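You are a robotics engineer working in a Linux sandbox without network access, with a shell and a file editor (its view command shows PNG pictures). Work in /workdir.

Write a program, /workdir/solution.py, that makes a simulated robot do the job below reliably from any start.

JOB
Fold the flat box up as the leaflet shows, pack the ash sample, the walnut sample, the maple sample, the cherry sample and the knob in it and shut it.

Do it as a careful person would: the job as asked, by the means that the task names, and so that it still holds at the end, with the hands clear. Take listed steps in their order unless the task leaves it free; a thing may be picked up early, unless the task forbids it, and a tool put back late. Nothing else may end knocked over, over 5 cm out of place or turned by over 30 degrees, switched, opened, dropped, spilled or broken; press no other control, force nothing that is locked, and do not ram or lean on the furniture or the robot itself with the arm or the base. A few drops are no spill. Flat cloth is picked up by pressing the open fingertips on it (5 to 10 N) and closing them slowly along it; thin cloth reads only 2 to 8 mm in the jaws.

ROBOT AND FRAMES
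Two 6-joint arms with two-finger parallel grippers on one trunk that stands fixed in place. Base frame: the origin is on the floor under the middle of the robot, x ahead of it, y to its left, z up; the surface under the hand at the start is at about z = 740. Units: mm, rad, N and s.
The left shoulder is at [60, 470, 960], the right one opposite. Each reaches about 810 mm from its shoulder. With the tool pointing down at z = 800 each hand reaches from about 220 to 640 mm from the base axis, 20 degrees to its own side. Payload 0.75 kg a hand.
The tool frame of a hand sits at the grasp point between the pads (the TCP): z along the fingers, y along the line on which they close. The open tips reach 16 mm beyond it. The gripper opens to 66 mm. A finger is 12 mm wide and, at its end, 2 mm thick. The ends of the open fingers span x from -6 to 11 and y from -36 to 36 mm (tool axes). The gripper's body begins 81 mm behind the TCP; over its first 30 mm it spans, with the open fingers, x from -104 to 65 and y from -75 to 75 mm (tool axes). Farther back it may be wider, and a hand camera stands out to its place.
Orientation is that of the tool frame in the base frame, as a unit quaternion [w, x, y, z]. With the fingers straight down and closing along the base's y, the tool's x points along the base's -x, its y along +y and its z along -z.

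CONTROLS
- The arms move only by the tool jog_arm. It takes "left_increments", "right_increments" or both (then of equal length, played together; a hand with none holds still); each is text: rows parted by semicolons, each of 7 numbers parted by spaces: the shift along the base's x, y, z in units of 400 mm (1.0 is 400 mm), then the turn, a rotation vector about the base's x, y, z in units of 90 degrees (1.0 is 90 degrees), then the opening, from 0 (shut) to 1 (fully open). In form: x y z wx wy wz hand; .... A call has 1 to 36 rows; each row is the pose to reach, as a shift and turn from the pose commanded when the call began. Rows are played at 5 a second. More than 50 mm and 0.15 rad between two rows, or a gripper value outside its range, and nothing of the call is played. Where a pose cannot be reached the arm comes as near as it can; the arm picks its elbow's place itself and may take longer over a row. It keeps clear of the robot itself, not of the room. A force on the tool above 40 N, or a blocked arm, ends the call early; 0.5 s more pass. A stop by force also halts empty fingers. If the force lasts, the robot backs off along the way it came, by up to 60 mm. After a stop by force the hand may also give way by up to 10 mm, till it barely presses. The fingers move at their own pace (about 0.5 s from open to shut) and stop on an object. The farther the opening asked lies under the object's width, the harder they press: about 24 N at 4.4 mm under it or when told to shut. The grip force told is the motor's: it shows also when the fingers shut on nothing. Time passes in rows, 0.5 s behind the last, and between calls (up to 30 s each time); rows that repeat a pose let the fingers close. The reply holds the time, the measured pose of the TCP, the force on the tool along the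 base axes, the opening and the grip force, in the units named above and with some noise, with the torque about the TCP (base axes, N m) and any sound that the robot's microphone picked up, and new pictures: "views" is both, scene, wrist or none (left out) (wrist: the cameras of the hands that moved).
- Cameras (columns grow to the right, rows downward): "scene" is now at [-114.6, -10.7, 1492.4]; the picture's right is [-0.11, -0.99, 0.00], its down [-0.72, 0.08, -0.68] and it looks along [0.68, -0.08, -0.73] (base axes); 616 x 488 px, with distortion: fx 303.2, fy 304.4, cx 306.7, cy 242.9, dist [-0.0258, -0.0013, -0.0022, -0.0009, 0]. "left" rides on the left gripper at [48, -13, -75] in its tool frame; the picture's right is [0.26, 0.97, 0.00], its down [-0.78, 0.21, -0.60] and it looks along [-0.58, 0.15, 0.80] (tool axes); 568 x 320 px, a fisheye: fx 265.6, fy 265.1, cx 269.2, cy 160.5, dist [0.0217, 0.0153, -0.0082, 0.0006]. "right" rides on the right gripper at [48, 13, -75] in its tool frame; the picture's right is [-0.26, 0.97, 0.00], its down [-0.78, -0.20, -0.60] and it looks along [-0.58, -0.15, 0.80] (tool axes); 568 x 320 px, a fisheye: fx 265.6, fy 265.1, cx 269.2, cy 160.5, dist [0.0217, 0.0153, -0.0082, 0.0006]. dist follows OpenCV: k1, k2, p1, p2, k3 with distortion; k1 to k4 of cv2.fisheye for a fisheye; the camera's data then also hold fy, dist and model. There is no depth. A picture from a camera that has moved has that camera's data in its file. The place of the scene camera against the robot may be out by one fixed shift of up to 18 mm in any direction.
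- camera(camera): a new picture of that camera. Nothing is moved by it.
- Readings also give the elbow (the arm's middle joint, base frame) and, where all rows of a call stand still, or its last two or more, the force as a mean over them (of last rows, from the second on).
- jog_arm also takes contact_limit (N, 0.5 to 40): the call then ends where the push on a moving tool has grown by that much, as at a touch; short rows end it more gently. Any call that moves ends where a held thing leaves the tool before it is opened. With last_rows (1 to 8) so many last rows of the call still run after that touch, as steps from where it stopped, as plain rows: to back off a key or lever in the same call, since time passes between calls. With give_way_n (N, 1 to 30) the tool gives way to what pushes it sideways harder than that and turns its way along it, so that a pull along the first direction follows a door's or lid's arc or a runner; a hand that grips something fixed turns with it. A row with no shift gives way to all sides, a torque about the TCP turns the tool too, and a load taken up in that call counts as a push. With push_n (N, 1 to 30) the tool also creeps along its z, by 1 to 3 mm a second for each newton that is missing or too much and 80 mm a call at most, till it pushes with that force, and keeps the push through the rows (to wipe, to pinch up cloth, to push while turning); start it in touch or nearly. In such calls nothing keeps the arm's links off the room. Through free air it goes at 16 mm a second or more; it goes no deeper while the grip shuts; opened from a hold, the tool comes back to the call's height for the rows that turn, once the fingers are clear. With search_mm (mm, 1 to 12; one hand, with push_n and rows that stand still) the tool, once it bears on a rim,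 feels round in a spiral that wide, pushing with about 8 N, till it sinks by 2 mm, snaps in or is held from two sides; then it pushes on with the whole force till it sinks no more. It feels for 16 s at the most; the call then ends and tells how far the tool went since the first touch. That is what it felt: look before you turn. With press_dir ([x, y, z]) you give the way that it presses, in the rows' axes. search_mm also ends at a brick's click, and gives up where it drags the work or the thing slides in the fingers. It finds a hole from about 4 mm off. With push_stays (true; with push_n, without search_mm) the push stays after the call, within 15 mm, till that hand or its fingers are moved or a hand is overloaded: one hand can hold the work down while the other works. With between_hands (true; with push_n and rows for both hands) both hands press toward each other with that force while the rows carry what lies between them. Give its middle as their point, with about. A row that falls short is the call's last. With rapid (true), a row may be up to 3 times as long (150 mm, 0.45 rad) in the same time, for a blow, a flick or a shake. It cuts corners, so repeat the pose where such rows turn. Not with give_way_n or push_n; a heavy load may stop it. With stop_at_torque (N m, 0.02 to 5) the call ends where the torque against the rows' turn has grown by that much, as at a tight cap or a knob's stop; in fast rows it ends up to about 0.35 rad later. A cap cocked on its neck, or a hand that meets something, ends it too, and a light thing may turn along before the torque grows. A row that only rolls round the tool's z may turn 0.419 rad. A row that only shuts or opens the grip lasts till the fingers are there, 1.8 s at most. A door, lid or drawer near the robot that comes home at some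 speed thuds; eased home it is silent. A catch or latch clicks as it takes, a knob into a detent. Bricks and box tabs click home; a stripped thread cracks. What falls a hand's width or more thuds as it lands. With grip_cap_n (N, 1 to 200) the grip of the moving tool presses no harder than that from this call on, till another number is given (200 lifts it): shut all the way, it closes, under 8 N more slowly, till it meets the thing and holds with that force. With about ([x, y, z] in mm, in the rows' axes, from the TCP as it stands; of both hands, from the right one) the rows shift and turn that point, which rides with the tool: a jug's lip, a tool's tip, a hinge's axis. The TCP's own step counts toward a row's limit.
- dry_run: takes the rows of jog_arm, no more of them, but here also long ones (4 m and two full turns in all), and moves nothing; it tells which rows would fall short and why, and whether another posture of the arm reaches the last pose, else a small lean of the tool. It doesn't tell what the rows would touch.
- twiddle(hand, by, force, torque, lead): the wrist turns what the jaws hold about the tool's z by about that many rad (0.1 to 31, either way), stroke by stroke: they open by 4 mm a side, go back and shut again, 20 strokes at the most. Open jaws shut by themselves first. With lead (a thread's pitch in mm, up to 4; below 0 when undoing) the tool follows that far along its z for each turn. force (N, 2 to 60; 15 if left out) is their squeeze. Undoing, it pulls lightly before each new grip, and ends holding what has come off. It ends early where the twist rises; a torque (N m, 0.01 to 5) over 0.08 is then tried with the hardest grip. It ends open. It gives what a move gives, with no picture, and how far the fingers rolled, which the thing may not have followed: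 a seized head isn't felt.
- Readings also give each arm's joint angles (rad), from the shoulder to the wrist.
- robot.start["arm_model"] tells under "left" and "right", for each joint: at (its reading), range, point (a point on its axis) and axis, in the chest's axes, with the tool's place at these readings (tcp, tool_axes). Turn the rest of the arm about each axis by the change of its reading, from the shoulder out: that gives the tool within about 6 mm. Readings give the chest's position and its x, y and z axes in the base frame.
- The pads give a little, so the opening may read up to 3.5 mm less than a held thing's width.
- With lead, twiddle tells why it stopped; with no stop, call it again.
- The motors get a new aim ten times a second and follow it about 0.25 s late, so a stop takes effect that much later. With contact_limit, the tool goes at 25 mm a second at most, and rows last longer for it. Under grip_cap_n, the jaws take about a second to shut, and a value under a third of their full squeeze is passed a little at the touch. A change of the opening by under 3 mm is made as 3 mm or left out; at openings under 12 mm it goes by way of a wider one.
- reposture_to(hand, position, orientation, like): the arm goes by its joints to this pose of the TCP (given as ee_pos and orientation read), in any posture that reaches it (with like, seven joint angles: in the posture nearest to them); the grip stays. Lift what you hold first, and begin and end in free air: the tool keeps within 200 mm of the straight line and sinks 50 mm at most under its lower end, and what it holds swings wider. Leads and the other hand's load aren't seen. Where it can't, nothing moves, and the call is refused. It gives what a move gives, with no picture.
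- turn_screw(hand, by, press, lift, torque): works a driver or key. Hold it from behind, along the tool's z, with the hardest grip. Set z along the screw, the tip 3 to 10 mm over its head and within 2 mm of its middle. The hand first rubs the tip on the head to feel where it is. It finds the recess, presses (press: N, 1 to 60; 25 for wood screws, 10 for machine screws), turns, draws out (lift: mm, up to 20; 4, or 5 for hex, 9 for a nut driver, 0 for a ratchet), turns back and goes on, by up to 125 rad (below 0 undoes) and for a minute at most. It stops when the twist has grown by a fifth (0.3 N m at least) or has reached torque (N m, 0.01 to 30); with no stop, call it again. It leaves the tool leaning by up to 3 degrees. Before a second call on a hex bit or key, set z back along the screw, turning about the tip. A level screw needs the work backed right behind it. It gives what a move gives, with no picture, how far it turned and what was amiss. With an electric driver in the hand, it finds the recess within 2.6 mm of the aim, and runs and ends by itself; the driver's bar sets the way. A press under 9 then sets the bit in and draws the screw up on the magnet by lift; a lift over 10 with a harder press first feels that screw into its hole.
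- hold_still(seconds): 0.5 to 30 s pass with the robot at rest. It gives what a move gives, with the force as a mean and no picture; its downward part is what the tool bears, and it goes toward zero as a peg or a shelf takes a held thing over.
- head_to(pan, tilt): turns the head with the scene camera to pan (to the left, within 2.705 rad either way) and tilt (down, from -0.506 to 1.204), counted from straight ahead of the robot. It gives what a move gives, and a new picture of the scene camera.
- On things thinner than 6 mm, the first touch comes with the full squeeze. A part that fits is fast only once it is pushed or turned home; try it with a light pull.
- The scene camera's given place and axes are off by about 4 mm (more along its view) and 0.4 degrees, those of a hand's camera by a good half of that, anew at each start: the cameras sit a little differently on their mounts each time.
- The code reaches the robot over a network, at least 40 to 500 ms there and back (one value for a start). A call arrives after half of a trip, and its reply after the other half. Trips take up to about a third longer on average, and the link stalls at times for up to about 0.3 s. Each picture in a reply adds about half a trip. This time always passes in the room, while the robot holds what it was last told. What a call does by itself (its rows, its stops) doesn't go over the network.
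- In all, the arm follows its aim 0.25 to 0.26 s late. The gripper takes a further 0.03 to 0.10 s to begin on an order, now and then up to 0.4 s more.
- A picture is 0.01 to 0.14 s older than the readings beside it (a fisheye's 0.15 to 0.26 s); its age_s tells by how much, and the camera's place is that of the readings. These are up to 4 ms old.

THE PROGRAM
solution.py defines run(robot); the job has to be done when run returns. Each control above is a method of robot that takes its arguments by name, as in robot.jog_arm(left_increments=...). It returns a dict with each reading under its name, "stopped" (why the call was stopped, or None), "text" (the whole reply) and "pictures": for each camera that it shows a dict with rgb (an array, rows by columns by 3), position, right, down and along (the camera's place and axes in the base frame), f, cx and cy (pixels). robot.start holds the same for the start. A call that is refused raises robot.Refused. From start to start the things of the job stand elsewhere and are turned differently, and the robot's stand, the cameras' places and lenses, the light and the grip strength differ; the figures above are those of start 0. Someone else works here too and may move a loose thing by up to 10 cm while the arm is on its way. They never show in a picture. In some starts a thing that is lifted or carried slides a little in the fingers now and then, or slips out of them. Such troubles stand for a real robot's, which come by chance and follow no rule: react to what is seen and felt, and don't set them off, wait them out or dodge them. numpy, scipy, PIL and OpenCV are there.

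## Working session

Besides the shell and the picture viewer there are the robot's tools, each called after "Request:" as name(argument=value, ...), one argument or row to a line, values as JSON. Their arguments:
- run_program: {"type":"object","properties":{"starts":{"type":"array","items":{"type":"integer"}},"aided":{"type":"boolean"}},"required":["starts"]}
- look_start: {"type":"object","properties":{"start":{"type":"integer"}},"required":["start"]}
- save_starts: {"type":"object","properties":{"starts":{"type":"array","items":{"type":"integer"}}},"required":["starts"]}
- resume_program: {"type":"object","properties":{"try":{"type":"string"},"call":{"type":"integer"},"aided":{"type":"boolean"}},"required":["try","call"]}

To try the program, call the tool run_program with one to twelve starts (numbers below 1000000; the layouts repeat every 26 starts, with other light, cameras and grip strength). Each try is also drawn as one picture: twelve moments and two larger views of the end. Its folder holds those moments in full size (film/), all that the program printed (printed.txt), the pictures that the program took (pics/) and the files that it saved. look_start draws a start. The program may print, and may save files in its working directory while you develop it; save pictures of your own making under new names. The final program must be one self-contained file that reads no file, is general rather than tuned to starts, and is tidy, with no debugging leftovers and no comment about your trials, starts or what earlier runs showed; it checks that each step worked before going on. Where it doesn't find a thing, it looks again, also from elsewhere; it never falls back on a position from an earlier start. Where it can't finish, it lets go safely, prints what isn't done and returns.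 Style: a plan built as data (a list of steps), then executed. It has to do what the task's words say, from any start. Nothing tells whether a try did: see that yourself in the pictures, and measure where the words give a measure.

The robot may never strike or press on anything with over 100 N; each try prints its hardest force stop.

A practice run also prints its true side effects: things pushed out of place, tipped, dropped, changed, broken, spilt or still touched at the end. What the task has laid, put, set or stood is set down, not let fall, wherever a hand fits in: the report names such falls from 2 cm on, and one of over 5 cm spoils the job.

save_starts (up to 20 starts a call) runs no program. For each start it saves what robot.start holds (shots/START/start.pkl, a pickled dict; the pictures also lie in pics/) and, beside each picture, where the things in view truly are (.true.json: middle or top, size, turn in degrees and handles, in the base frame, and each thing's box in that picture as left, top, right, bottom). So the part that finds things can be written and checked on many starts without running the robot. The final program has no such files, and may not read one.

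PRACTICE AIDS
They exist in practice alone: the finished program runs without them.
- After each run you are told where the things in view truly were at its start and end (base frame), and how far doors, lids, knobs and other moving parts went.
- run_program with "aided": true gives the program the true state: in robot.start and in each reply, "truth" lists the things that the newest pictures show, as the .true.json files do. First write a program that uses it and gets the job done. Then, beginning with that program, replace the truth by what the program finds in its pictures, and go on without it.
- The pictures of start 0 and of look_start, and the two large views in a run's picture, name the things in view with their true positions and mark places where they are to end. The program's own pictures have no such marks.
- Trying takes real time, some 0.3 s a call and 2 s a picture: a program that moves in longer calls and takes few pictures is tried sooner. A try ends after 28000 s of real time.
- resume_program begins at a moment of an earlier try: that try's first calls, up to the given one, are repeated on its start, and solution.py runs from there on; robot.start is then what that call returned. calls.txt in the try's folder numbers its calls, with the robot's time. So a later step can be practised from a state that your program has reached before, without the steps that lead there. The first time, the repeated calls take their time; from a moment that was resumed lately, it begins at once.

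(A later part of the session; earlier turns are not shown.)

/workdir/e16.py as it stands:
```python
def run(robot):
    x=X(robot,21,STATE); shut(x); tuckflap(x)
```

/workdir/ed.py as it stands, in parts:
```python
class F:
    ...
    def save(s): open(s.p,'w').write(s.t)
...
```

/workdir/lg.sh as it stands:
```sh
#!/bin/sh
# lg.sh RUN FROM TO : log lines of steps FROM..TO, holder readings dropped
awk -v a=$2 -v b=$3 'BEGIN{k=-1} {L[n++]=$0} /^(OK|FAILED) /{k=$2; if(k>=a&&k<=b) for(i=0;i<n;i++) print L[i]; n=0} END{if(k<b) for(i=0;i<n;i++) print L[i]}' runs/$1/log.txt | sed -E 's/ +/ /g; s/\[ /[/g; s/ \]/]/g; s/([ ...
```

Request:
run_program(
  starts=[6,12,18,2,4,1],
  aided=true,
)

```text
start 6: the program ran to its end; ended at 1355 s after 882 calls; force stops 0; side effects: none; picture: runs/058_start6/film.png
truly, at the start (base frame, mm): flat box middle [463.0, -248.0, 741.0], turned 175.0 degrees; ash sample middle [326.0, 55.0, 749.0], turned -123.0 degrees; flat box inside top [463.0, -249.0, 743.0], turned 175.0 degrees; walnut sample middle [449.0, 28.0, 749.0], turned -87.0 degrees; maple sample middle [595.0, 63.0, 749.0], turned -57.0 degrees; cherry sample middle [360.0, 154.0, 749.0], turned -115.0 degrees; knob middle [524.0, 143.0, 754.0], turned -57.0 degrees; flat box right front ear middle [358.0, -120.0, 741.0], turned to -0.0 degrees (shut 90.0, open 0.0); flat box inner wall middle [480.0, -74.0, 741.0], turned to -0.0 degrees (shut 90.0, open 0.0); flat box right side middle [346.0, -236.0, 741.0], turned to 0.0 degrees (shut 90.0, open 0.0); flat box wall top middle [477.0, -102.0, 741.0], turned to -0.0 degrees (shut 90.0, open 0.0); flat box front wall middle [474.0, -131.0, 741.0], turned to -0.0 degrees (shut 90.0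, open 0.0); flat box right back ear middle [335.0, -353.0, 741.0], turned to 0.0 degrees (shut 90.0, open 0.0); flat box left front ear middle [591.0, -142.0, 741.0], turned to -0.0 degrees (shut 90.0, open 0.0)
truly, at the end (base frame, mm): flat box middle [417.0, 96.0, 741.0], turned 179.0 degrees; ash sample middle [374.0, 55.0, 752.0], turned 179.0 degrees; flat box inside top [417.0, 95.0, 743.0], turned 179.0 degrees; walnut sample middle [456.0, 53.0, 752.0], turned 179.0 degrees; maple sample middle [376.0, 139.0, 752.0], turned 179.0 degrees; cherry sample middle [458.0, 137.0, 752.0], turned 180.0 degrees; knob middle [417.0, 99.0, 757.0], turned -90.0 degrees; flat box wall top middle [418.0, 185.0, 793.0], turned to 81.5 degrees (shut 90.0, open 0.0); flat box front wall middle [418.0, 188.0, 767.0], turned to 89.5 degrees (shut 90.0, open 0.0); flat box inner wall middle [418.0, 181.0, 768.0], turned to 97.6 degrees (shut 90.0, open 0.0); flat box right side middle [325.0, 98.0, 767.0], turned to 88.9 degrees (shut 90.0, open 0.0); flat box lid flap middle [415.0, 36.0, 959.0], turned to 45.1 degrees (shut 90.0, open 0.0); flat box right lid wing middle [328.0, 17.0, 863.0], turned to 88.3 degrees (shut 90.0, open 0.0); flat box left side middle [508.0, 95.0, 767.0], turned to 88.9 degrees (shut 90.0, open 0.0); flat box lid middle [415.0, -4.0, 865.0], turned to 53.1 degrees (shut 90.0, open 0.0); flat box right back ear middle [352.0, 8.0, 768.0], turned to 88.2 degrees (shut 90.0, open 0.0)
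truly, parts that move: flat box right front ear turns from 90 (shut) to 0 (open) degrees: -0 at the start, -65.7 to 170.9 on the way, 89.6 at the end; flat box inner wall turns from 90 (shut) to 0 (open) degrees: -0 at the start, -0 to 109.4 on the way, 97.6 at the end; flat box right side turns from 90 (shut) to 0 (open) degrees: 0 at the start, 0 to 157.2 on the way, 88.9 at the end; flat box wall top turns from 90 (shut) to 0 (open) degrees: -0 at the start, -0 to 90.6 on the way, 81.5 at the end; flat box front wall turns from 90 (shut) to 0 (open) degrees: -0 at the start, -0 to 90.6 on the way, 89.5 at the end; flat box right back ear turns from 90 (shut) to 0 (open) degrees: 0 at the start, -65.7 to 171.2 on the way, 88.2 at the end; flat box left front ear turns from 90 (shut) to 0 (open) degrees: -0 at the start, -76.2 to 172 on the way, 89.7 at the end; flat box back wall turns from 90 (shut) to 0 (open) degrees: -0 at the start, -0.1 to 90.6 on the way, 51.8 at the end
shut the lid: the lid stands at 0 degrees
shut the lid: the lid stands at 0 degrees
FAILED 22 shut the lid call 882 t 1354.5 cpu 8 nbe=88 bw=52 lid=53 flap=45

start 12: the program ran to its end; ended at 1580 s after 968 calls; force stops 0; side effects: none; picture: runs/058_start12/film.png
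truly, at the start (base frame, mm): flat box middle [429.0, -241.0, 741.0], turned -172.0 degrees; ash sample middle [332.0, 71.0, 749.0], turned -96.0 degrees; flat box inside top [430.0, -243.0, 743.0], turned -172.0 degrees; walnut sample middle [492.0, 65.0, 749.0], turned -83.0 degrees; maple sample middle [575.0, -30.0, 749.0], turned -90.0 degrees; cherry sample middle [443.0, 161.0, 749.0], turned -76.0 degrees; knob middle [601.0, 134.0, 754.0], turned -80.0 degrees; flat box right front ear middle [297.0, -142.0, 741.0], turned to -0.0 degrees (shut 90.0, open 0.0); flat box front wall middle [413.0, -125.0, 741.0], turned to -0.0 degrees (shut 90.0, open 0.0); flat box wall top middle [409.0, -97.0, 741.0], turned to -0.0 degrees (shut 90.0, open 0.0); flat box right side middle [313.0, -258.0, 741.0], turned to 0.0 degrees (shut 90.0, open 0.0); flat box inner wall middle [405.0, -69.0, 741.0], turned to -0.0 degrees (shut 90.0, open 0.0); flat box left front ear middle [529.0, -109.0, 741.0], turned to -0.0 degrees (shut 90.0, open 0.0); flat box right back ear middle [330.0, -373.0, 741.0], turned to 0.0 degrees (shut 90.0, open 0.0); flat box left side middle [545.0, -225.0, 741.0], turned to 0.0 degrees (shut 90.0, open 0.0); flat box back wall middle [446.0, -357.0, 741.0], turned to -0.0 degrees (shut 90.0, open 0.0)
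truly, at the end (base frame, mm): flat box middle [412.0, 97.0, 741.0], turned 179.0 degrees; ash sample middle [368.0, 56.0, 752.0], turned 180.0 degrees; flat box inside top [412.0, 95.0, 743.0], turned 179.0 degrees; walnut sample middle [452.0, 57.0, 752.0], turned 180.0 degrees; maple sample middle [370.0, 140.0, 752.0], turned 179.0 degrees; cherry sample middle [454.0, 141.0, 752.0], turned 180.0 degrees; knob middle [410.0, 99.0, 757.0], turned -119.0 degrees; flat box wall top middle [413.0, 186.0, 793.0], turned to 86.8 degrees (shut 90.0, open 0.0); flat box front wall middle [413.0, 189.0, 767.0], turned to 89.4 degrees (shut 90.0, open 0.0); flat box inner wall middle [413.0, 182.0, 768.0], turned to 92.4 degrees (shut 90.0, open 0.0); flat box right side middle [320.0, 98.0, 767.0], turned to 89.1 degrees (shut 90.0, open 0.0); flat box lid flap middle [411.0, 40.0, 958.0], turned to 47.0 degrees (shut 90.0, open 0.0); flat box right lid wing middle [324.0, 19.0, 863.0], turned to 89.6 degrees (shut 90.0, open 0.0); flat box left side middle [504.0, 96.0, 767.0], turned to 89.1 degrees (shut 90.0, open 0.0); flat box lid middle [410.0, -2.0, 865.0], turned to 53.6 degrees (shut 90.0, open 0.0); flat box right back ear middle [347.0, 9.0, 767.0], turned to 88.3 degrees (shut 90.0, open 0.0)
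truly, parts that move: flat box right front ear turns from 90 (shut) to 0 (open) degrees: -0 at the start, -69.6 to 172 on the way, 89.6 at the end; flat box front wall turns from 90 (shut) to 0 (open) degrees: -0 at the start, -0 to 91.2 on the way, 89.4 at the end; flat box wall top turns from 90 (shut) to 0 (open) degrees: -0 at the start, -0 to 88.4 on the way, 86.8 at the end; flat box right side turns from 90 (shut) to 0 (open) degrees: 0 at the start, 0 to 158.4 on the way, 89.1 at the end; flat box inner wall turns from 90 (shut) to 0 (open) degrees: -0 at the start, -0 to 110.1 on the way, 92.4 at the end; flat box left front ear turns from 90 (shut) to 0 (open) degrees: -0 at the start, -76.4 to 172 on the way, 89.6 at the end; flat box right back ear turns from 90 (shut) to 0 (open) degrees: 0 at the start, -69.5 to 171.2 on the way, 88.3 at the end; flat box left side turns from 90 (shut) to 0 (open) degrees: 0 at the start, 0 to 160.5 on the way, 89.1 at the end
crease the top of the front wall: the wall top stands at 32 degrees
lock the tabs: the tabs have not both clicked
shut the lid: the lid stands at 0 degrees
shut the lid: the box is not to be seen
FAILED 22 shut the lid call 968 t 1579.0 cpu 9 nbe=88 bw=52 lid=54 fbe=90 flap=47

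start 18: the program ran to its end; ended at 1530 s after 930 calls; force stops 0; side effects: none; picture: runs/058_start18/film.png
truly, at the start (base frame, mm): flat box middle [454.0, -186.0, 741.0], turned 146.0 degrees; ash sample middle [361.0, 77.0, 749.0], turned -79.0 degrees; flat box inside top [453.0, -188.0, 743.0], turned 146.0 degrees; walnut sample middle [504.0, 67.0, 749.0], turned -102.0 degrees; maple sample middle [622.0, 73.0, 749.0], turned -79.0 degrees; cherry sample middle [453.0, 178.0, 749.0], turned -112.0 degrees; knob middle [599.0, 180.0, 754.0], turned -113.0 degrees; flat box right side middle [357.0, -120.0, 741.0], turned to 0.0 degrees (shut 90.0, open 0.0); flat box right back ear middle [291.0, -217.0, 741.0], turned to 0.0 degrees (shut 90.0, open 0.0); flat box back wall middle [388.0, -283.0, 741.0], turned to -0.0 degrees (shut 90.0, open 0.0); flat box right front ear middle [423.0, -23.0, 741.0], turned to -0.0 degrees (shut 90.0, open 0.0); flat box front wall middle [519.0, -89.0, 741.0], turned to -0.0 degrees (shut 90.0, open 0.0); flat box left side middle [550.0, -252.0, 741.0], turned to 0.0 degrees (shut 90.0, open 0.0); flat box wall top middle [536.0, -65.0, 741.0], turned to -0.0 degrees (shut 90.0, open 0.0); flat box right lid wing middle [234.0, -318.0, 741.0], turned to 0.0 degrees (shut 90.0, open 0.0); flat box left back ear middle [485.0, -349.0, 741.0], turned to 0.0 degrees (shut 90.0, open 0.0)
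truly, at the end (base frame, mm): flat box middle [416.0, 102.0, 741.0], turned 179.0 degrees; ash sample middle [373.0, 63.0, 752.0], turned 179.0 degrees; flat box inside top [416.0, 100.0, 743.0], turned 179.0 degrees; walnut sample middle [456.0, 61.0, 752.0], turned 179.0 degrees; maple sample middle [376.0, 145.0, 752.0], turned 179.0 degrees; cherry sample middle [458.0, 144.0, 752.0], turned 180.0 degrees; knob middle [417.0, 104.0, 757.0], turned -156.0 degrees; flat box wall top middle [417.0, 190.0, 793.0], turned to 87.0 degrees (shut 90.0, open 0.0); flat box front wall middle [417.0, 194.0, 767.0], turned to 89.4 degrees (shut 90.0, open 0.0); flat box inner wall middle [417.0, 187.0, 768.0], turned to 92.2 degrees (shut 90.0, open 0.0); flat box right side middle [324.0, 103.0, 767.0], turned to 89.3 degrees (shut 90.0, open 0.0); flat box lid flap middle [415.0, 43.0, 958.0], turned to 46.9 degrees (shut 90.0, open 0.0); flat box right lid wing middle [327.0, 23.0, 863.0], turned to 88.0 degrees (shut 90.0, open 0.0); flat box left side middle [508.0, 100.0, 767.0], turned to 89.4 degrees (shut 90.0, open 0.0); flat box lid middle [414.0, 2.0, 865.0], turned to 53.5 degrees (shut 90.0, open 0.0); flat box right back ear middle [351.0, 14.0, 767.0], turned to 88.3 degrees (shut 90.0, open 0.0)
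truly, parts that move: flat box right side turns from 90 (shut) to 0 (open) degrees: 0 at the start, 0 to 158.1 on the way, 89.3 at the end; flat box right back ear turns from 90 (shut) to 0 (open) degrees: 0 at the start, -68.8 to 172 on the way, 88.3 at the end; flat box back wall turns from 90 (shut) to 0 (open) degrees: -0 at the start, -0.1 to 90.5 on the way, 51.9 at the end; flat box right front ear turns from 90 (shut) to 0 (open) degrees: -0 at the start, -68.9 to 170.7 on the way, 89.6 at the end; flat box front wall turns from 90 (shut) to 0 (open) degrees: -0 at the start, -0 to 90.6 on the way, 89.4 at the end; flat box left side turns from 90 (shut) to 0 (open) degrees: 0 at the start, 0 to 160.5 on the way, 89.4 at the end; flat box wall top turns from 90 (shut) to 0 (open) degrees: -0 at the start, -0 to 97.5 on the way, 87 at the end; flat box right lid wing turns from 90 (shut) to 0 (open) degrees: 0 at the start, 0 to 169 on the way, 88 at the end
lock the tabs: the tabs have not both clicked
shut the lid: the lid stands at 0 degrees
shut the lid: the box is not to be seen
FAILED 22 shut the lid call 930 t 1528.8 cpu 9 nbe=88 bw=52 wt=87 fbe=90 lid=54 flap=47 iw=92

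start 2: the program ran to its end; ended at 1478 s after 844 calls; force stops 0; side effects: none; picture: runs/058_start2/film.png
truly, at the start (base frame, mm): flat box middle [428.0, -236.0, 741.0], turned -174.0 degrees; ash sample middle [310.0, 25.0, 749.0], turned -95.0 degrees; flat box inside top [428.0, -238.0, 743.0], turned -174.0 degrees; walnut sample middle [407.0, 33.0, 749.0], turned -83.0 degrees; maple sample middle [550.0, 11.0, 749.0], turned -78.0 degrees; cherry sample middle [403.0, 141.0, 749.0], turned -96.0 degrees; knob middle [543.0, 102.0, 754.0], turned -83.0 degrees; flat box right side middle [311.0, -249.0, 741.0], turned to 0.0 degrees (shut 90.0, open 0.0); flat box front wall middle [415.0, -120.0, 741.0], turned to -0.0 degrees (shut 90.0, open 0.0); flat box right front ear middle [299.0, -132.0, 741.0], turned to -0.0 degrees (shut 90.0, open 0.0); flat box wall top middle [412.0, -91.0, 741.0], turned to -0.0 degrees (shut 90.0, open 0.0); flat box inner wall middle [410.0, -63.0, 741.0], turned to -0.0 degrees (shut 90.0, open 0.0); flat box back wall middle [440.0, -353.0, 741.0], turned to -0.0 degrees (shut 90.0, open 0.0); flat box right back ear middle [324.0, -365.0, 741.0], turned to 0.0 degrees (shut 90.0, open 0.0); flat box left side middle [544.0, -224.0, 741.0], turned to 0.0 degrees (shut 90.0, open 0.0); flat box left front ear middle [532.0, -107.0, 741.0], turned to -0.0 degrees (shut 90.0, open 0.0)
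truly, at the end (base frame, mm): flat box middle [436.0, 104.0, 741.0], turned -171.0 degrees; ash sample middle [396.0, 75.0, 752.0], turned -171.0 degrees; flat box inside top [436.0, 102.0, 743.0], turned -171.0 degrees; walnut sample middle [483.0, 88.0, 752.0], turned -171.0 degrees; maple sample middle [388.0, 145.0, 752.0], turned -171.0 degrees; cherry sample middle [470.0, 157.0, 752.0], turned -171.0 degrees; knob middle [426.0, 169.0, 757.0], turned -90.0 degrees; flat box wall top middle [423.0, 192.0, 793.0], turned to 83.5 degrees (shut 90.0, open 0.0); flat box front wall middle [423.0, 195.0, 767.0], turned to 89.5 degrees (shut 90.0, open 0.0); flat box inner wall middle [424.0, 188.0, 768.0], turned to 95.6 degrees (shut 90.0, open 0.0); flat box right side middle [345.0, 91.0, 767.0], turned to 89.7 degrees (shut 90.0, open 0.0); flat box lid flap middle [444.0, 53.0, 956.0], turned to 49.1 degrees (shut 90.0, open 0.0); flat box right lid wing middle [361.0, 16.0, 862.0], turned to 90.0 degrees (shut 90.0, open 0.0); flat box left side middle [527.0, 118.0, 767.0], turned to 90.0 degrees (shut 90.0, open 0.0); flat box lid middle [450.0, 9.0, 865.0], turned to 53.9 degrees (shut 90.0, open 0.0); flat box left lid wing middle [533.0, 42.0, 862.0], turned to 90.0 degrees (shut 90.0, open 0.0)
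truly, parts that move: flat box right side turns from 90 (shut) to 0 (open) degrees: 0 at the start, 0 to 158.5 on the way, 89.7 at the end; flat box front wall turns from 90 (shut) to 0 (open) degrees: -0 at the start, -0 to 90.7 on the way, 89.5 at the end; flat box right front ear turns from 90 (shut) to 0 (open) degrees: -0 at the start, -69.8 to 169.3 on the way, 89.6 at the end; flat box wall top turns from 90 (shut) to 0 (open) degrees: -0 at the start, -0 to 98.8 on the way, 83.5 at the end; flat box inner wall turns from 90 (shut) to 0 (open) degrees: -0 at the start, -0 to 109.3 on the way, 95.6 at the end; flat box back wall turns from 90 (shut) to 0 (open) degrees: -0 at the start, -0.1 to 91.5 on the way, 53.4 at the end; flat box right back ear turns from 90 (shut) to 0 (open) degrees: 0 at the start, -69.8 to 172 on the way, 91.3 at the end; flat box left side turns from 90 (shut) to 0 (open) degrees: 0 at the start, 0 to 160.3 on the way, 90 at the end
shut the lid: the box is not to be seen
shut the lid: the right hand did not get where it was sent
FAILED 22 shut the lid call 844 t 1476.4 cpu 7 bw=53 lid=54 flap=49

start 4: the program ran to its end; ended at 1613 s after 888 calls; force stops 0; side effects: none; picture: runs/058_start4/film.png
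truly, at the start (base frame, mm): flat box middle [370.0, -217.0, 741.0], turned -169.0 degrees; ash sample middle [303.0, 40.0, 749.0], turned -65.0 degrees; flat box inside top [370.0, -219.0, 743.0], turned -169.0 degrees; walnut sample middle [502.0, 39.0, 749.0], turned -88.0 degrees; maple sample middle [534.0, -44.0, 749.0], turned -77.0 degrees; cherry sample middle [352.0, 131.0, 749.0], turned -88.0 degrees; knob middle [544.0, 158.0, 754.0], turned -87.0 degrees; flat box front wall middle [347.0, -102.0, 741.0], turned to -0.0 degrees (shut 90.0, open 0.0); flat box wall top middle [341.0, -74.0, 741.0], turned to -0.0 degrees (shut 90.0, open 0.0); flat box right front ear middle [232.0, -125.0, 741.0], turned to -0.0 degrees (shut 90.0, open 0.0); flat box right side middle [255.0, -240.0, 741.0], turned to 0.0 degrees (shut 90.0, open 0.0); flat box inner wall middle [336.0, -46.0, 741.0], turned to -0.0 degrees (shut 90.0, open 0.0); flat box left front ear middle [462.0, -79.0, 741.0], turned to -0.0 degrees (shut 90.0, open 0.0); flat box left side middle [485.0, -194.0, 741.0], turned to 0.0 degrees (shut 90.0, open 0.0); flat box back wall middle [393.0, -332.0, 741.0], turned to -0.0 degrees (shut 90.0, open 0.0); flat box right back ear middle [278.0, -355.0, 741.0], turned to 0.0 degrees (shut 90.0, open 0.0)
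truly, at the end (base frame, mm): flat box middle [419.0, 108.0, 741.0], turned 180.0 degrees; ash sample middle [376.0, 66.0, 752.0], turned 0.0 degrees; flat box inside top [419.0, 106.0, 743.0], turned 180.0 degrees; walnut sample middle [459.0, 66.0, 752.0], turned -180.0 degrees; maple sample middle [377.0, 151.0, 752.0], turned 180.0 degrees; cherry sample middle [460.0, 150.0, 752.0], turned 180.0 degrees; knob middle [417.0, 107.0, 757.0], turned -123.0 degrees; flat box wall top middle [420.0, 196.0, 793.0], turned to 87.0 degrees (shut 90.0, open 0.0); flat box front wall middle [420.0, 200.0, 767.0], turned to 89.4 degrees (shut 90.0, open 0.0); flat box inner wall middle [420.0, 192.0, 768.0], turned to 92.1 degrees (shut 90.0, open 0.0); flat box right side middle [327.0, 108.0, 767.0], turned to 89.1 degrees (shut 90.0, open 0.0); flat box lid flap middle [419.0, 50.0, 958.0], turned to 47.2 degrees (shut 90.0, open 0.0); flat box right lid wing middle [333.0, 29.0, 863.0], turned to 95.0 degrees (shut 90.0, open 0.0); flat box left side middle [511.0, 107.0, 767.0], turned to 89.1 degrees (shut 90.0, open 0.0); flat box lid middle [419.0, 8.0, 865.0], turned to 53.6 degrees (shut 90.0, open 0.0); flat box right back ear middle [355.0, 19.0, 767.0], turned to 88.3 degrees (shut 90.0, open 0.0)
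truly, parts that move: flat box front wall turns from 90 (shut) to 0 (open) degrees: -0 at the start, -0 to 90.8 on the way, 89.4 at the end; flat box wall top turns from 90 (shut) to 0 (open) degrees: -0 at the start, -0 to 97.7 on the way, 87 at the end; flat box right front ear turns from 90 (shut) to 0 (open) degrees: -0 at the start, -69.9 to 172 on the way, 89.6 at the end; flat box right side turns from 90 (shut) to 0 (open) degrees: 0 at the start, 0 to 158.4 on the way, 89.1 at the end; flat box inner wall turns from 90 (shut) to 0 (open) degrees: -0 at the start, -0 to 109.4 on the way, 92.1 at the end; flat box left front ear turns from 90 (shut) to 0 (open) degrees: -0 at the start, -75.7 to 172 on the way, 89.6 at the end; flat box left side turns from 90 (shut) to 0 (open) degrees: 0 at the start, 0 to 160.3 on the way, 89.1 at the end; flat box back wall turns from 90 (shut) to 0 (open) degrees: -0 at the start, -0.3 to 90.5 on the way, 51.9 at the end
shut the lid: the box is not to be seen
shut the lid: the box is not to be seen
FAILED 22 shut the lid call 888 t 1611.7 cpu 9 wt=87 bw=52 nbe=88 lid=54 fbe=90 flap=47

start 1: the program ran to its end; ended at 1749 s after 889 calls; force stops 0; side effects: none; picture: runs/058_start1/film.png
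truly, at the start (base frame, mm): flat box middle [387.0, -221.0, 741.0], turned 170.0 degrees; ash sample middle [346.0, 66.0, 749.0], turned -91.0 degrees; flat box inside top [387.0, -223.0, 743.0], turned 170.0 degrees; walnut sample middle [445.0, 63.0, 749.0], turned -68.0 degrees; maple sample middle [600.0, 85.0, 749.0], turned -103.0 degrees; cherry sample middle [393.0, 185.0, 749.0], turned -124.0 degrees; knob middle [558.0, 172.0, 754.0], turned -58.0 degrees; flat box right front ear middle [292.0, -86.0, 741.0], turned to -0.0 degrees (shut 90.0, open 0.0); flat box right side middle [272.0, -201.0, 741.0], turned to 0.0 degrees (shut 90.0, open 0.0); flat box front wall middle [407.0, -106.0, 741.0], turned to -0.0 degrees (shut 90.0, open 0.0); flat box wall top middle [412.0, -77.0, 741.0], turned to -0.0 degrees (shut 90.0, open 0.0); flat box inner wall middle [417.0, -49.0, 741.0], turned to -0.0 degrees (shut 90.0, open 0.0); flat box right back ear middle [252.0, -316.0, 741.0], turned to 0.0 degrees (shut 90.0, open 0.0); flat box back wall middle [367.0, -337.0, 741.0], turned to -0.0 degrees (shut 90.0, open 0.0); flat box left front ear middle [523.0, -126.0, 741.0], turned to -0.0 degrees (shut 90.0, open 0.0); flat box left side middle [503.0, -241.0, 741.0], turned to 0.0 degrees (shut 90.0, open 0.0)
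truly, at the end (base frame, mm): flat box middle [414.0, 106.0, 741.0], turned 179.0 degrees; ash sample middle [372.0, 66.0, 752.0], turned 179.0 degrees; flat box inside top [414.0, 104.0, 743.0], turned 179.0 degrees; walnut sample middle [455.0, 62.0, 752.0], turned 180.0 degrees; maple sample middle [372.0, 147.0, 752.0], turned 180.0 degrees; cherry sample middle [456.0, 148.0, 752.0], turned -180.0 degrees; knob middle [415.0, 107.0, 757.0], turned -66.0 degrees; flat box wall top middle [415.0, 194.0, 793.0], turned to 86.2 degrees (shut 90.0, open 0.0); flat box front wall middle [416.0, 197.0, 767.0], turned to 89.5 degrees (shut 90.0, open 0.0); flat box inner wall middle [415.0, 190.0, 768.0], turned to 93.0 degrees (shut 90.0, open 0.0); flat box right side middle [322.0, 107.0, 767.0], turned to 89.1 degrees (shut 90.0, open 0.0); flat box lid flap middle [414.0, 50.0, 956.0], turned to 51.0 degrees (shut 90.0, open 0.0); flat box right lid wing middle [327.0, 28.0, 863.0], turned to 91.7 degrees (shut 90.0, open 0.0); flat box left side middle [505.0, 104.0, 767.0], turned to 90.8 degrees (shut 90.0, open 0.0); flat box lid middle [413.0, 7.0, 865.0], turned to 54.0 degrees (shut 90.0, open 0.0); flat box right back ear middle [350.0, 17.0, 767.0], turned to 88.4 degrees (shut 90.0, open 0.0)
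truly, parts that move: flat box right front ear turns from 90 (shut) to 0 (open) degrees: -0 at the start, -71 to 172 on the way, 89.6 at the end; flat box right side turns from 90 (shut) to 0 (open) degrees: 0 at the start, 0 to 158.9 on the way, 89.1 at the end; flat box front wall turns from 90 (shut) to 0 (open) degrees: -0 at the start, -0 to 91.1 on the way, 89.5 at the end; flat box wall top turns from 90 (shut) to 0 (open) degrees: -0 at the start, -0 to 98.1 on the way, 86.2 at the end; flat box inner wall turns from 90 (shut) to 0 (open) degrees: -0 at the start, -0 to 109.3 on the way, 93 at the end; flat box right back ear turns from 90 (shut) to 0 (open) degrees: 0 at the start, -71 to 170 on the way, 88.4 at the end; flat box back wall turns from 90 (shut) to 0 (open) degrees: -0 at the start, -0.1 to 90.6 on the way, 52 at the end; flat box left front ear turns from 90 (shut) to 0 (open) degrees: -0 at the start, -74.8 to 172 on the way, 89.6 at the end
shut the lid: the lid stands at 0 degrees
shut the lid: the box is not to be seen
FAILED 22 shut the lid call 889 t 1747.0 cpu 8 nbe=88 bw=52 lid=54 fbe=90 flap=51
```

```bash
cd /workdir; W=170 ./lg.sh 058_start6 22 22 | head -48
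```

```text
 636 l[-98.5 203.9 167.1] d[4.1 -1.1 7.1] g66 
 look640 [429.7 127.5 -0.2] err[-0.1 1.4 -0.2] fit[267]/[0] wt 88/82 iw 92/97 nfe 95/90
 641 l[-1.1 85.9 120.5] d[-1.1 3.9 -3.5] g60 
 look646 l [429.3 128.8 -0.4] err[-0.5 2.8 -0.3] fit[266 160]/[0 1] wt 88/82 iw 92/97 nfe 95/90
 647 l[-2.2 86 68.6] d[-2.2 4 -2.4] g60 
 651 l[-2.4 84 61.2] d[-2.4 2 -1.8] g60 
 655 l[-2.3 83.8 58.4] d[-2.3 1.8 -0.6] g60 
 659 r[-7.2 -377.6 122.7] d[-7.2 -2.8 -7.3] g50 
 look664 r [430.2 127.9 -0.2] err[0.5 2.2 -0] fit[258 30]/[0 0] wt 88/82 iw 92/97 nfe 95/90
 665 r[-3.1 -334.7 77] d[-3.1 0.1 -3] g50 
 669 r[7.3 -64.5 197.1] d[7.3 -1.8 -8.9] g50 lid=24 
 673 r[6 -57.6 137.4] d[6 -0.9 -7.2] g50 bw=90 
 677 r[4.7 -34.8 130.8] d[4.7 -3.4 -4.3] g50 lid=38 
 681 r[0.9 -11.9 117.8] d[0.9 -2.2 -1.6] g50 lid=53 
 685 l[0.6 120.5 116.1] d[0.6 -4.5 1.1] g60 
 689 r[-1.3 3.8 102.7] d[-1.3 0.6 -1.9] g50 lid=64 [426.1 127 -0.7]
 693 r[-1.6 8 95.2] d[-1.6 -0.1 0.4] g50 lid=68 
 697 l[-3.2 95.1 116.7] d[-3.2 -2.4 -0.8] g60 r[-1.2 9.8 94.5] d[-1.2 1.8 -0.4] g50 
 701 l[-0.5 63.5 97.4] d[-0.5 -11.7 9.5] g60 r[-17.1 18.8 90.9] d[-17.1 10.8 -4] g50 bw=86 lid=79 flap=59 [425.2 113.8 0]
 705 l[-0.6 66 69] d[-0.6 -12.8 10.5] g60 r[-18.5 22.9 71.2] d[-18.5 9.2 -6.5] g50 lid=88 flap=47 [424.8 110 0]
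 709 l[0.2 111 75.6] d[0.2 1 0.6] g60 r[-10 18.5 71.1] d[-10 4.7 -6.6] g50 
 713 r[-7 23.7 65.5] d[-7 7.2 7.7] g50 bw=91 flap=37 
 717 r[-3.4 17.7 92.2] d[-3.4 1.2 -11.6] g50 bw=86 lid=78 flap=45 
 721 l[-103.8 200.8 164] d[-0.8 -4 3.9] g66 
 725 r[-103.8 -456.6 167] d[-4.7 -2.3 8.2] g66 nbe=88 bw=52 lid=53 
 look729 [428.3 114.6 -0.3] err[0.3 1.1 -0.2] fit[148]/[52] wt 88/82 iw 92/97 bw 92/52 lid 0/53 flap 90/45 nfe 95/90
shut the lid: the lid stands at 0 degrees
 730 l[-100.9 213.5 263.5] d[2 -2 -0.3] g66 
 734 r[-100.9 -442.5 265.8] d[-1.3 4 -1.3] g66 
 738 l[-103.5 216.8 160.8] d[-2.1 -1.2 0.7] g66 
 742 r[-102.4 -435.3 155.1] d[-5.9 5.8 -3.8] g66 
 748 l[-101.5 216.7 162.8] d[-0.1 -1.3 2.8] g66 
 752 r[-96.4 -440.3 160.6] d[0.1 0.8 1.7] g66 
 look756 [428.2 114 -0.3] err[0.2 0.6 -0.1] fit[240]/[0] wt 88/82 iw 92/97 flap 53/45 nfe 95/90
 757 l[-0.1 89.7 89.8] d[-0.1 1.7 -5.2] g40 
 look762 l [427.7 114 -0.4] err[-0.3 0.6 -0.3] fit[231 28]/[0 0] wt 88/82 iw 92/97 flap 50/45 nfe 95/90
 763 l[1.2 88.2 25.5] d[1.2 0.2 0.5] g8 fbe=88 
 767 l[2.5 86.6 25.6] d[2.5 -1.4 0.6] g8 [417.6 115.2 -0.8]
 771 l[-0.8 88.6 88.9] d[-0.8 0.6 -1.1] g33 
 775 l[-92.6 213.5 163.4] d[1 2 3.4] g66 
 look779 [419.2 119.6 -0.6] err[0.3 0.9 0.3] fit[240]/[0] wt 88/81 iw 92/98 nfe 95/90
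 780 l[-1.9 81.5 118.1] d[-1.9 -0.5 -5.9] g60 
 look785 l [418.8 120.8 -0.7] err[-0.2 2.1 0.1] fit[241 118]/[0 8] wt 88/81 iw 92/98 nfe 95/90
 786 l[-0 82 71.1] d[-0 -0 0.1] g60 
 790 l[-0.9 81.8 61.7] d[-0.9 -0.2 -1.3] g60 
 794 l[-0.7 82.6 58.9] d[-0.7 0.6 -0] g60 
 798 r[0.9 -152.4 52.7] d[0.9 -2.4 -5.3] g50 
 look803 r [419.3 118 -0.7] err[0.3 -0.7 0.2] fit[234 18]/[0 0] wt 88/81 iw 92/98 nfe 95/90
```

```bash
cd /workdir && for s in 12 18 2 4 1; do echo == $s; W=150 ./lg.sh 058_start$s 22 22 | grep -v look | grep -A7 "lid=6[5-9]" | head -8; done; ls runs/058_start6/pics | tail -3; ls runs/058_start6/pics | wc -l
```

```text
== 12
 894 r[-7.6 -1.4 110.6] d[-7.6 4.3 -1.3] g50 bw=84 lid=66 [414.4 125.6 0.3]
 898 l[-0.3 123.7 117.1] d[-0.3 -1.3 2.1] g60 [413.1 130.3 0.7]
 902 r[-0.1 2.1 105.5] d[-0.1 -1.1 0.9] g50 lid=68 
 906 r[0.4 8.1 94.8] d[0.4 0.1 0] g50 lid=74 
 910 l[-1.1 97.2 115.7] d[-1.1 -0.2 -1.8] g60 r[0.3 8.1 94.9] d[0.3 0 0.1] g50 
 914 l[0.2 61.4 95.9] d[0.2 -13.7 7.9] g60 r[-10.9 16.1 95] d[-10.9 8.1 0.2] g50 lid=79 flap=67 [411.7 102.6 -0.2]
 918 l[0.3 61.8 70.6] d[0.3 -17 12.1] g60 r[-13.6 23 77.2] d[-13.6 9.2 -0.5] g50 bw=87 lid=87 flap=50 [411.2 97.2 -0.7]
 922 l[0.6 108.9 75.1] d[0.6 -1.1 0.1] g60 r[-6 19.2 77.4] d[-6 5.4 -0.2] g50 
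== 18
 741 r[-1.7 9.4 94.6] d[-1.7 1.4 -0.2] g50 lid=69 
 745 l[-0.9 96.8 118] d[-0.9 -0.7 0.6] g60 r[-1.8 9.4 94.5] d[-1.8 1.4 -0.3] g50 
 749 l[0.7 64.1 95.1] d[0.7 -11.1 7.2] g60 r[-11 15.9 94.3] d[-11 7.9 -0.5] g50 lid=78 flap=68 [421.7 111.9 -0.7]
 753 l[-0.3 64.6 67.8] d[-0.3 -14.2 9.3] g60 r[-15.2 21.5 73.3] d[-15.2 7.7 -4.3] g50 bw=87 lid=86 flap=54 [420.4 105.8 -0.8]
 757 l[1.1 110.8 74.6] d[1.1 0.8 -0.4] g60 r[-11.5 19.9 73.1] d[-11.5 6.2 -4.5] g50 
 761 r[-8.3 24.3 64.9] d[-8.3 7.7 7.1] g50 bw=90 flap=36 
 765 r[-6.4 18.1 93.8] d[-6.4 1.6 -10] g50 bw=86 lid=78 flap=47 
 769 l[-102.4 205.9 162] d[-1.1 -0.1 1.5] g66 fbe=90 
== 2
== 4
 814 r[-6 -2.8 110.1] d[-6 2.9 -1.8] g50 bw=84 nbe=90 lid=66 [419.7 132.3 -0.9]
 818 l[-0 125.3 114.7] d[-0 0.3 -0.3] g60 [419.4 134.4 -0.9]
 822 r[0.8 2.4 104.7] d[0.8 -0.7 0.1] g50 lid=69 
 826 r[0.7 7 95.5] d[0.7 -1 0.6] g50 lid=74 
 830 l[0.5 96.3 117.1] d[0.5 -1.1 -0.4] g60 r[0.8 8.5 94.5] d[0.8 0.4 -0.3] g50 bw=86 
 834 l[0.8 63 97] d[0.8 -12.2 9.1] g60 r[-11 16.4 95.2] d[-11 8.3 0.4] g50 lid=78 flap=68 [419.3 112.1 0]
 838 l[0.4 64.3 69.3] d[0.4 -14.4 10.8] g60 r[-16.1 22.5 73.4] d[-16.1 8.7 -4.2] g50 lid=87 flap=49 [418.4 106.6 -0.3]
 842 l[1.3 109.6 76] d[1.3 -0.4 1] g60 r[-10.1 19.1 73.8] d[-10.1 5.3 -3.8] g50 
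== 1
 696 r[-4.9 3.6 102.6] d[-4.9 0.4 -2] g50 lid=65 
 700 r[-4.4 10.1 94.9] d[-4.4 2.1 0] g50 lid=70 
 704 l[0.5 96.6 117.7] d[0.5 -0.9 0.2] g60 r[-4.2 10.4 94] d[-4.2 2.4 -0.8] g50 
 708 l[0.3 65.2 94.5] d[0.3 -10 6.5] g60 r[-8.4 15 93.6] d[-8.4 6.9 -1.3] g50 bw=86 lid=78 flap=68 [411.6 110.2 0.8]
 712 l[-2 65.2 68.1] d[-2 -13.5 9.6] g60 r[-14.3 20.3 74.1] d[-14.3 6.6 -3.6] g50 lid=87 flap=53 [410.2 103.8 0.7]
 716 l[-1.8 109.7 76.3] d[-1.8 -0.3 1.3] g60 r[-8.7 18.6 76.6] d[-8.7 4.8 -1] g50 
 720 r[-6.3 22.8 66.8] d[-6.3 6.3 8.9] g50 flap=40 
 724 r[-5.7 17.6 94.5] d[-5.7 1.1 -9.3] g50 lid=78 flap=51 
916_left.png
917_right.json
917_right.png
704
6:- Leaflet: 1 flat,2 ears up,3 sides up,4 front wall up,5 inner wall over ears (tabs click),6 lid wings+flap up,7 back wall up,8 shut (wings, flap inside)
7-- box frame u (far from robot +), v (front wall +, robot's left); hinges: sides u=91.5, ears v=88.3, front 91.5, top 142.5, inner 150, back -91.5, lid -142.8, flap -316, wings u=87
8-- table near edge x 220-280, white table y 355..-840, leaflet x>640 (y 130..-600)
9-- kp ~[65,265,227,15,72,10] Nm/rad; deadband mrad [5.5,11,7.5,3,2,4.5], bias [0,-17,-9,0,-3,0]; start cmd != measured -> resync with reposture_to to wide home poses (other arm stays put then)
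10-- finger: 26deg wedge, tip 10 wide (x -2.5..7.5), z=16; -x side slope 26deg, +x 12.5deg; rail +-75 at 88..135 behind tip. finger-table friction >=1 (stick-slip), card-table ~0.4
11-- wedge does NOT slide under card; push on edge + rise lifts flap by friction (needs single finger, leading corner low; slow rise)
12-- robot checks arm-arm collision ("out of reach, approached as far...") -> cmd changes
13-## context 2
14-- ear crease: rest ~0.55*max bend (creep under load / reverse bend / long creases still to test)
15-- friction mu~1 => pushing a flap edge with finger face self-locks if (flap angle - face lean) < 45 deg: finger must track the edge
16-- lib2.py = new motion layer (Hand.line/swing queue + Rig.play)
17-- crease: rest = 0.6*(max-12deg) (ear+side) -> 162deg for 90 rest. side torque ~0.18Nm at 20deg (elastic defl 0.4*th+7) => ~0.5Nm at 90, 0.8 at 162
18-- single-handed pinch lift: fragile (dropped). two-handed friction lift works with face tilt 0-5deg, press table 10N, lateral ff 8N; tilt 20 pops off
--
```

```bash
cd /workdir && ls runs/058_start18/pics | grep png | awk -F_ '$1>=738 && $1<=775' | tr '\n' ' '; grep -n "camera" runs/058_start18/calls.txt | awk '$1+0>=742 && $1+0<=752' | cut -c1-80; cat e16.py | sed -n 1,200p | grep -n -A32 "def tuckflap" | cut -c1-220
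```

```text
738_left.png 739_right.png 741_scene.png 742_left.png 743_right.png 744_scene.png 745_right.png 747_scene.png 748_left.png 749_right.png 751_scene.png 752_left.png 753_right.png 755_scene.png 756_left.png 757_right.png 759_scene.png 760_left.png 761_right.png 763_scene.png 764_left.png 765_right.png 767_scene.png 768_left.png 769_right.png 771_scene.png 772_left.png 773_right.png 775_scene.png 742:742 1356.5 s camera
743:743 1357.0 s camera
744:744 1357.3 s camera
746:746 1359.3 s camera
747:747 1359.6 s camera
748:748 1359.8 s camera
750:750 1364.5 s camera
751:751 1364.7 s camera
752:752 1365.0 s camera
```

```bash
cd /workdir && cat > /tmp/mont.py <<'EOF'
import sys,numpy as np,cv2
from PIL import Image
run=sys.argv[1]; rows=[]
for n in map(int,sys.argv[2:]):
    s=np.array(Image.open(f'/workdir/runs/{run}/pics/{n:03d}_scene.png').convert('RGB'))[200:360,140:340]
    s=cv2.resize(s,(400,320),interpolation=cv2.INTER_CUBIC)
    l=np.array(Image.open(f'/workdir/runs/{run}/pics/{n+1:03d}_left.png').convert('RGB'))
    r=np.array(Image.open(f'/workdir/runs/{run}/pics/{n+2:03d}_right.png').convert('RGB'))
    rows.append(np.hstack([s,l,r]))
Image.fromarray(np.vstack(rows)).save('/tmp/m.png')
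EOF
python3 /tmp/mont.py 058_start18 747 751 755; grep -l "def tuckflap" *.py; grep -h -A28 "def tuckflap" *.py | head -40 | cut -c1-240
```

```text
fold.py
def tuckflap(x,d=100):
    g=x.g; r,l=g.right,g.left; U,V=x.B[:,0],x.B[:,1]; e=lambda a:-V*np.cos(rad(a))+Z*np.sin(rad(a)); x.touch=('flap','lid','bw','top','fw','in'); Rr=lambda lam:lean(U,-V,45,0,1)
    def st(tag): x.box(); x.rep(tag,r,l); print('    ',{k:x.A.get(k) for k in ('bw','lid','flap','Nw','Fw','Nbe','Fbe')})
    fl=lambda lam,f:chain(x,90,lam,173.2)+27*e(90+lam+f)-4.5*e(180+lam+f)
    for f in (70,80,90,100,108): l.line(fl(71,f),step=4,force=-V*3*(f>75))
    g.play(2); st('flap in')
    for lam in range(72,81): r.line(lidtip(x,Rr(lam),90,lam,d+lam/20),force=e(90+lam)-2*Z,step=20); l.line(fl(lam,108)+Z*(lam-71)*.4,step=20)
    g.play(2); st('lowered')
    l.line(x.W(0,110,75),force=[0,0,0]); g.play(); st('left off')
    for lam in range(81,91): r.line(lidtip(x,Rr(lam),90,lam,d+lam/20),force=e(90+lam)-4*Z,step=20)
    g.play(2); st('down')
    l.line(x.W(0,100,85)); l.line(x.W(0,72,80)); l.line(x.W(0,72,58),step=4); l.line(force=[0,0,-10],n=3); g.play(2); st('pressed')
    r.by(Z*40-V*30,force=[0,0,0]); g.play(); st('right off'); l.by(Z*50,force=[0,0,0],step=5); g.play(); st('left off'); away(g,l); away(g,r); g.last=x.r.hold_still(seconds=5); st('end')
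```

View /tmp/m.png

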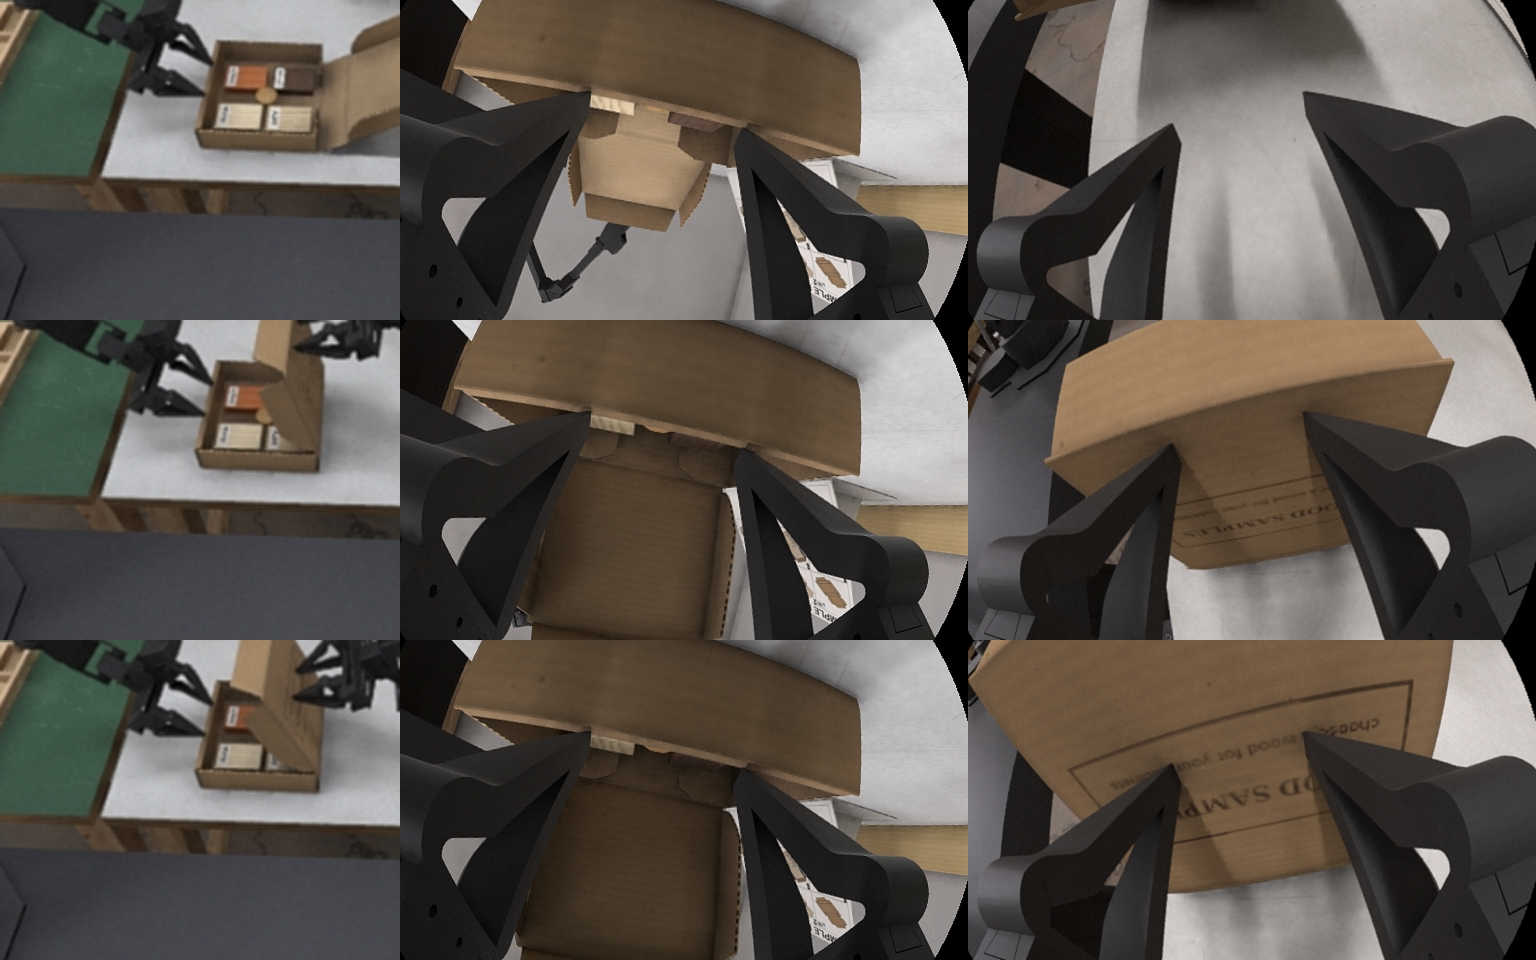

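```bash
cd /workdir && ls runs/058_start18/pics | grep scene.png | awk -F_ '$1>=775 && $1<=800' | tr '\n' ' '; python3 /tmp/mont.py 058_start18 779 783 787
```

```text
775_scene.png 779_scene.png 783_scene.png 787_scene.png 791_scene.png 795_scene.png 799_scene.png 
```

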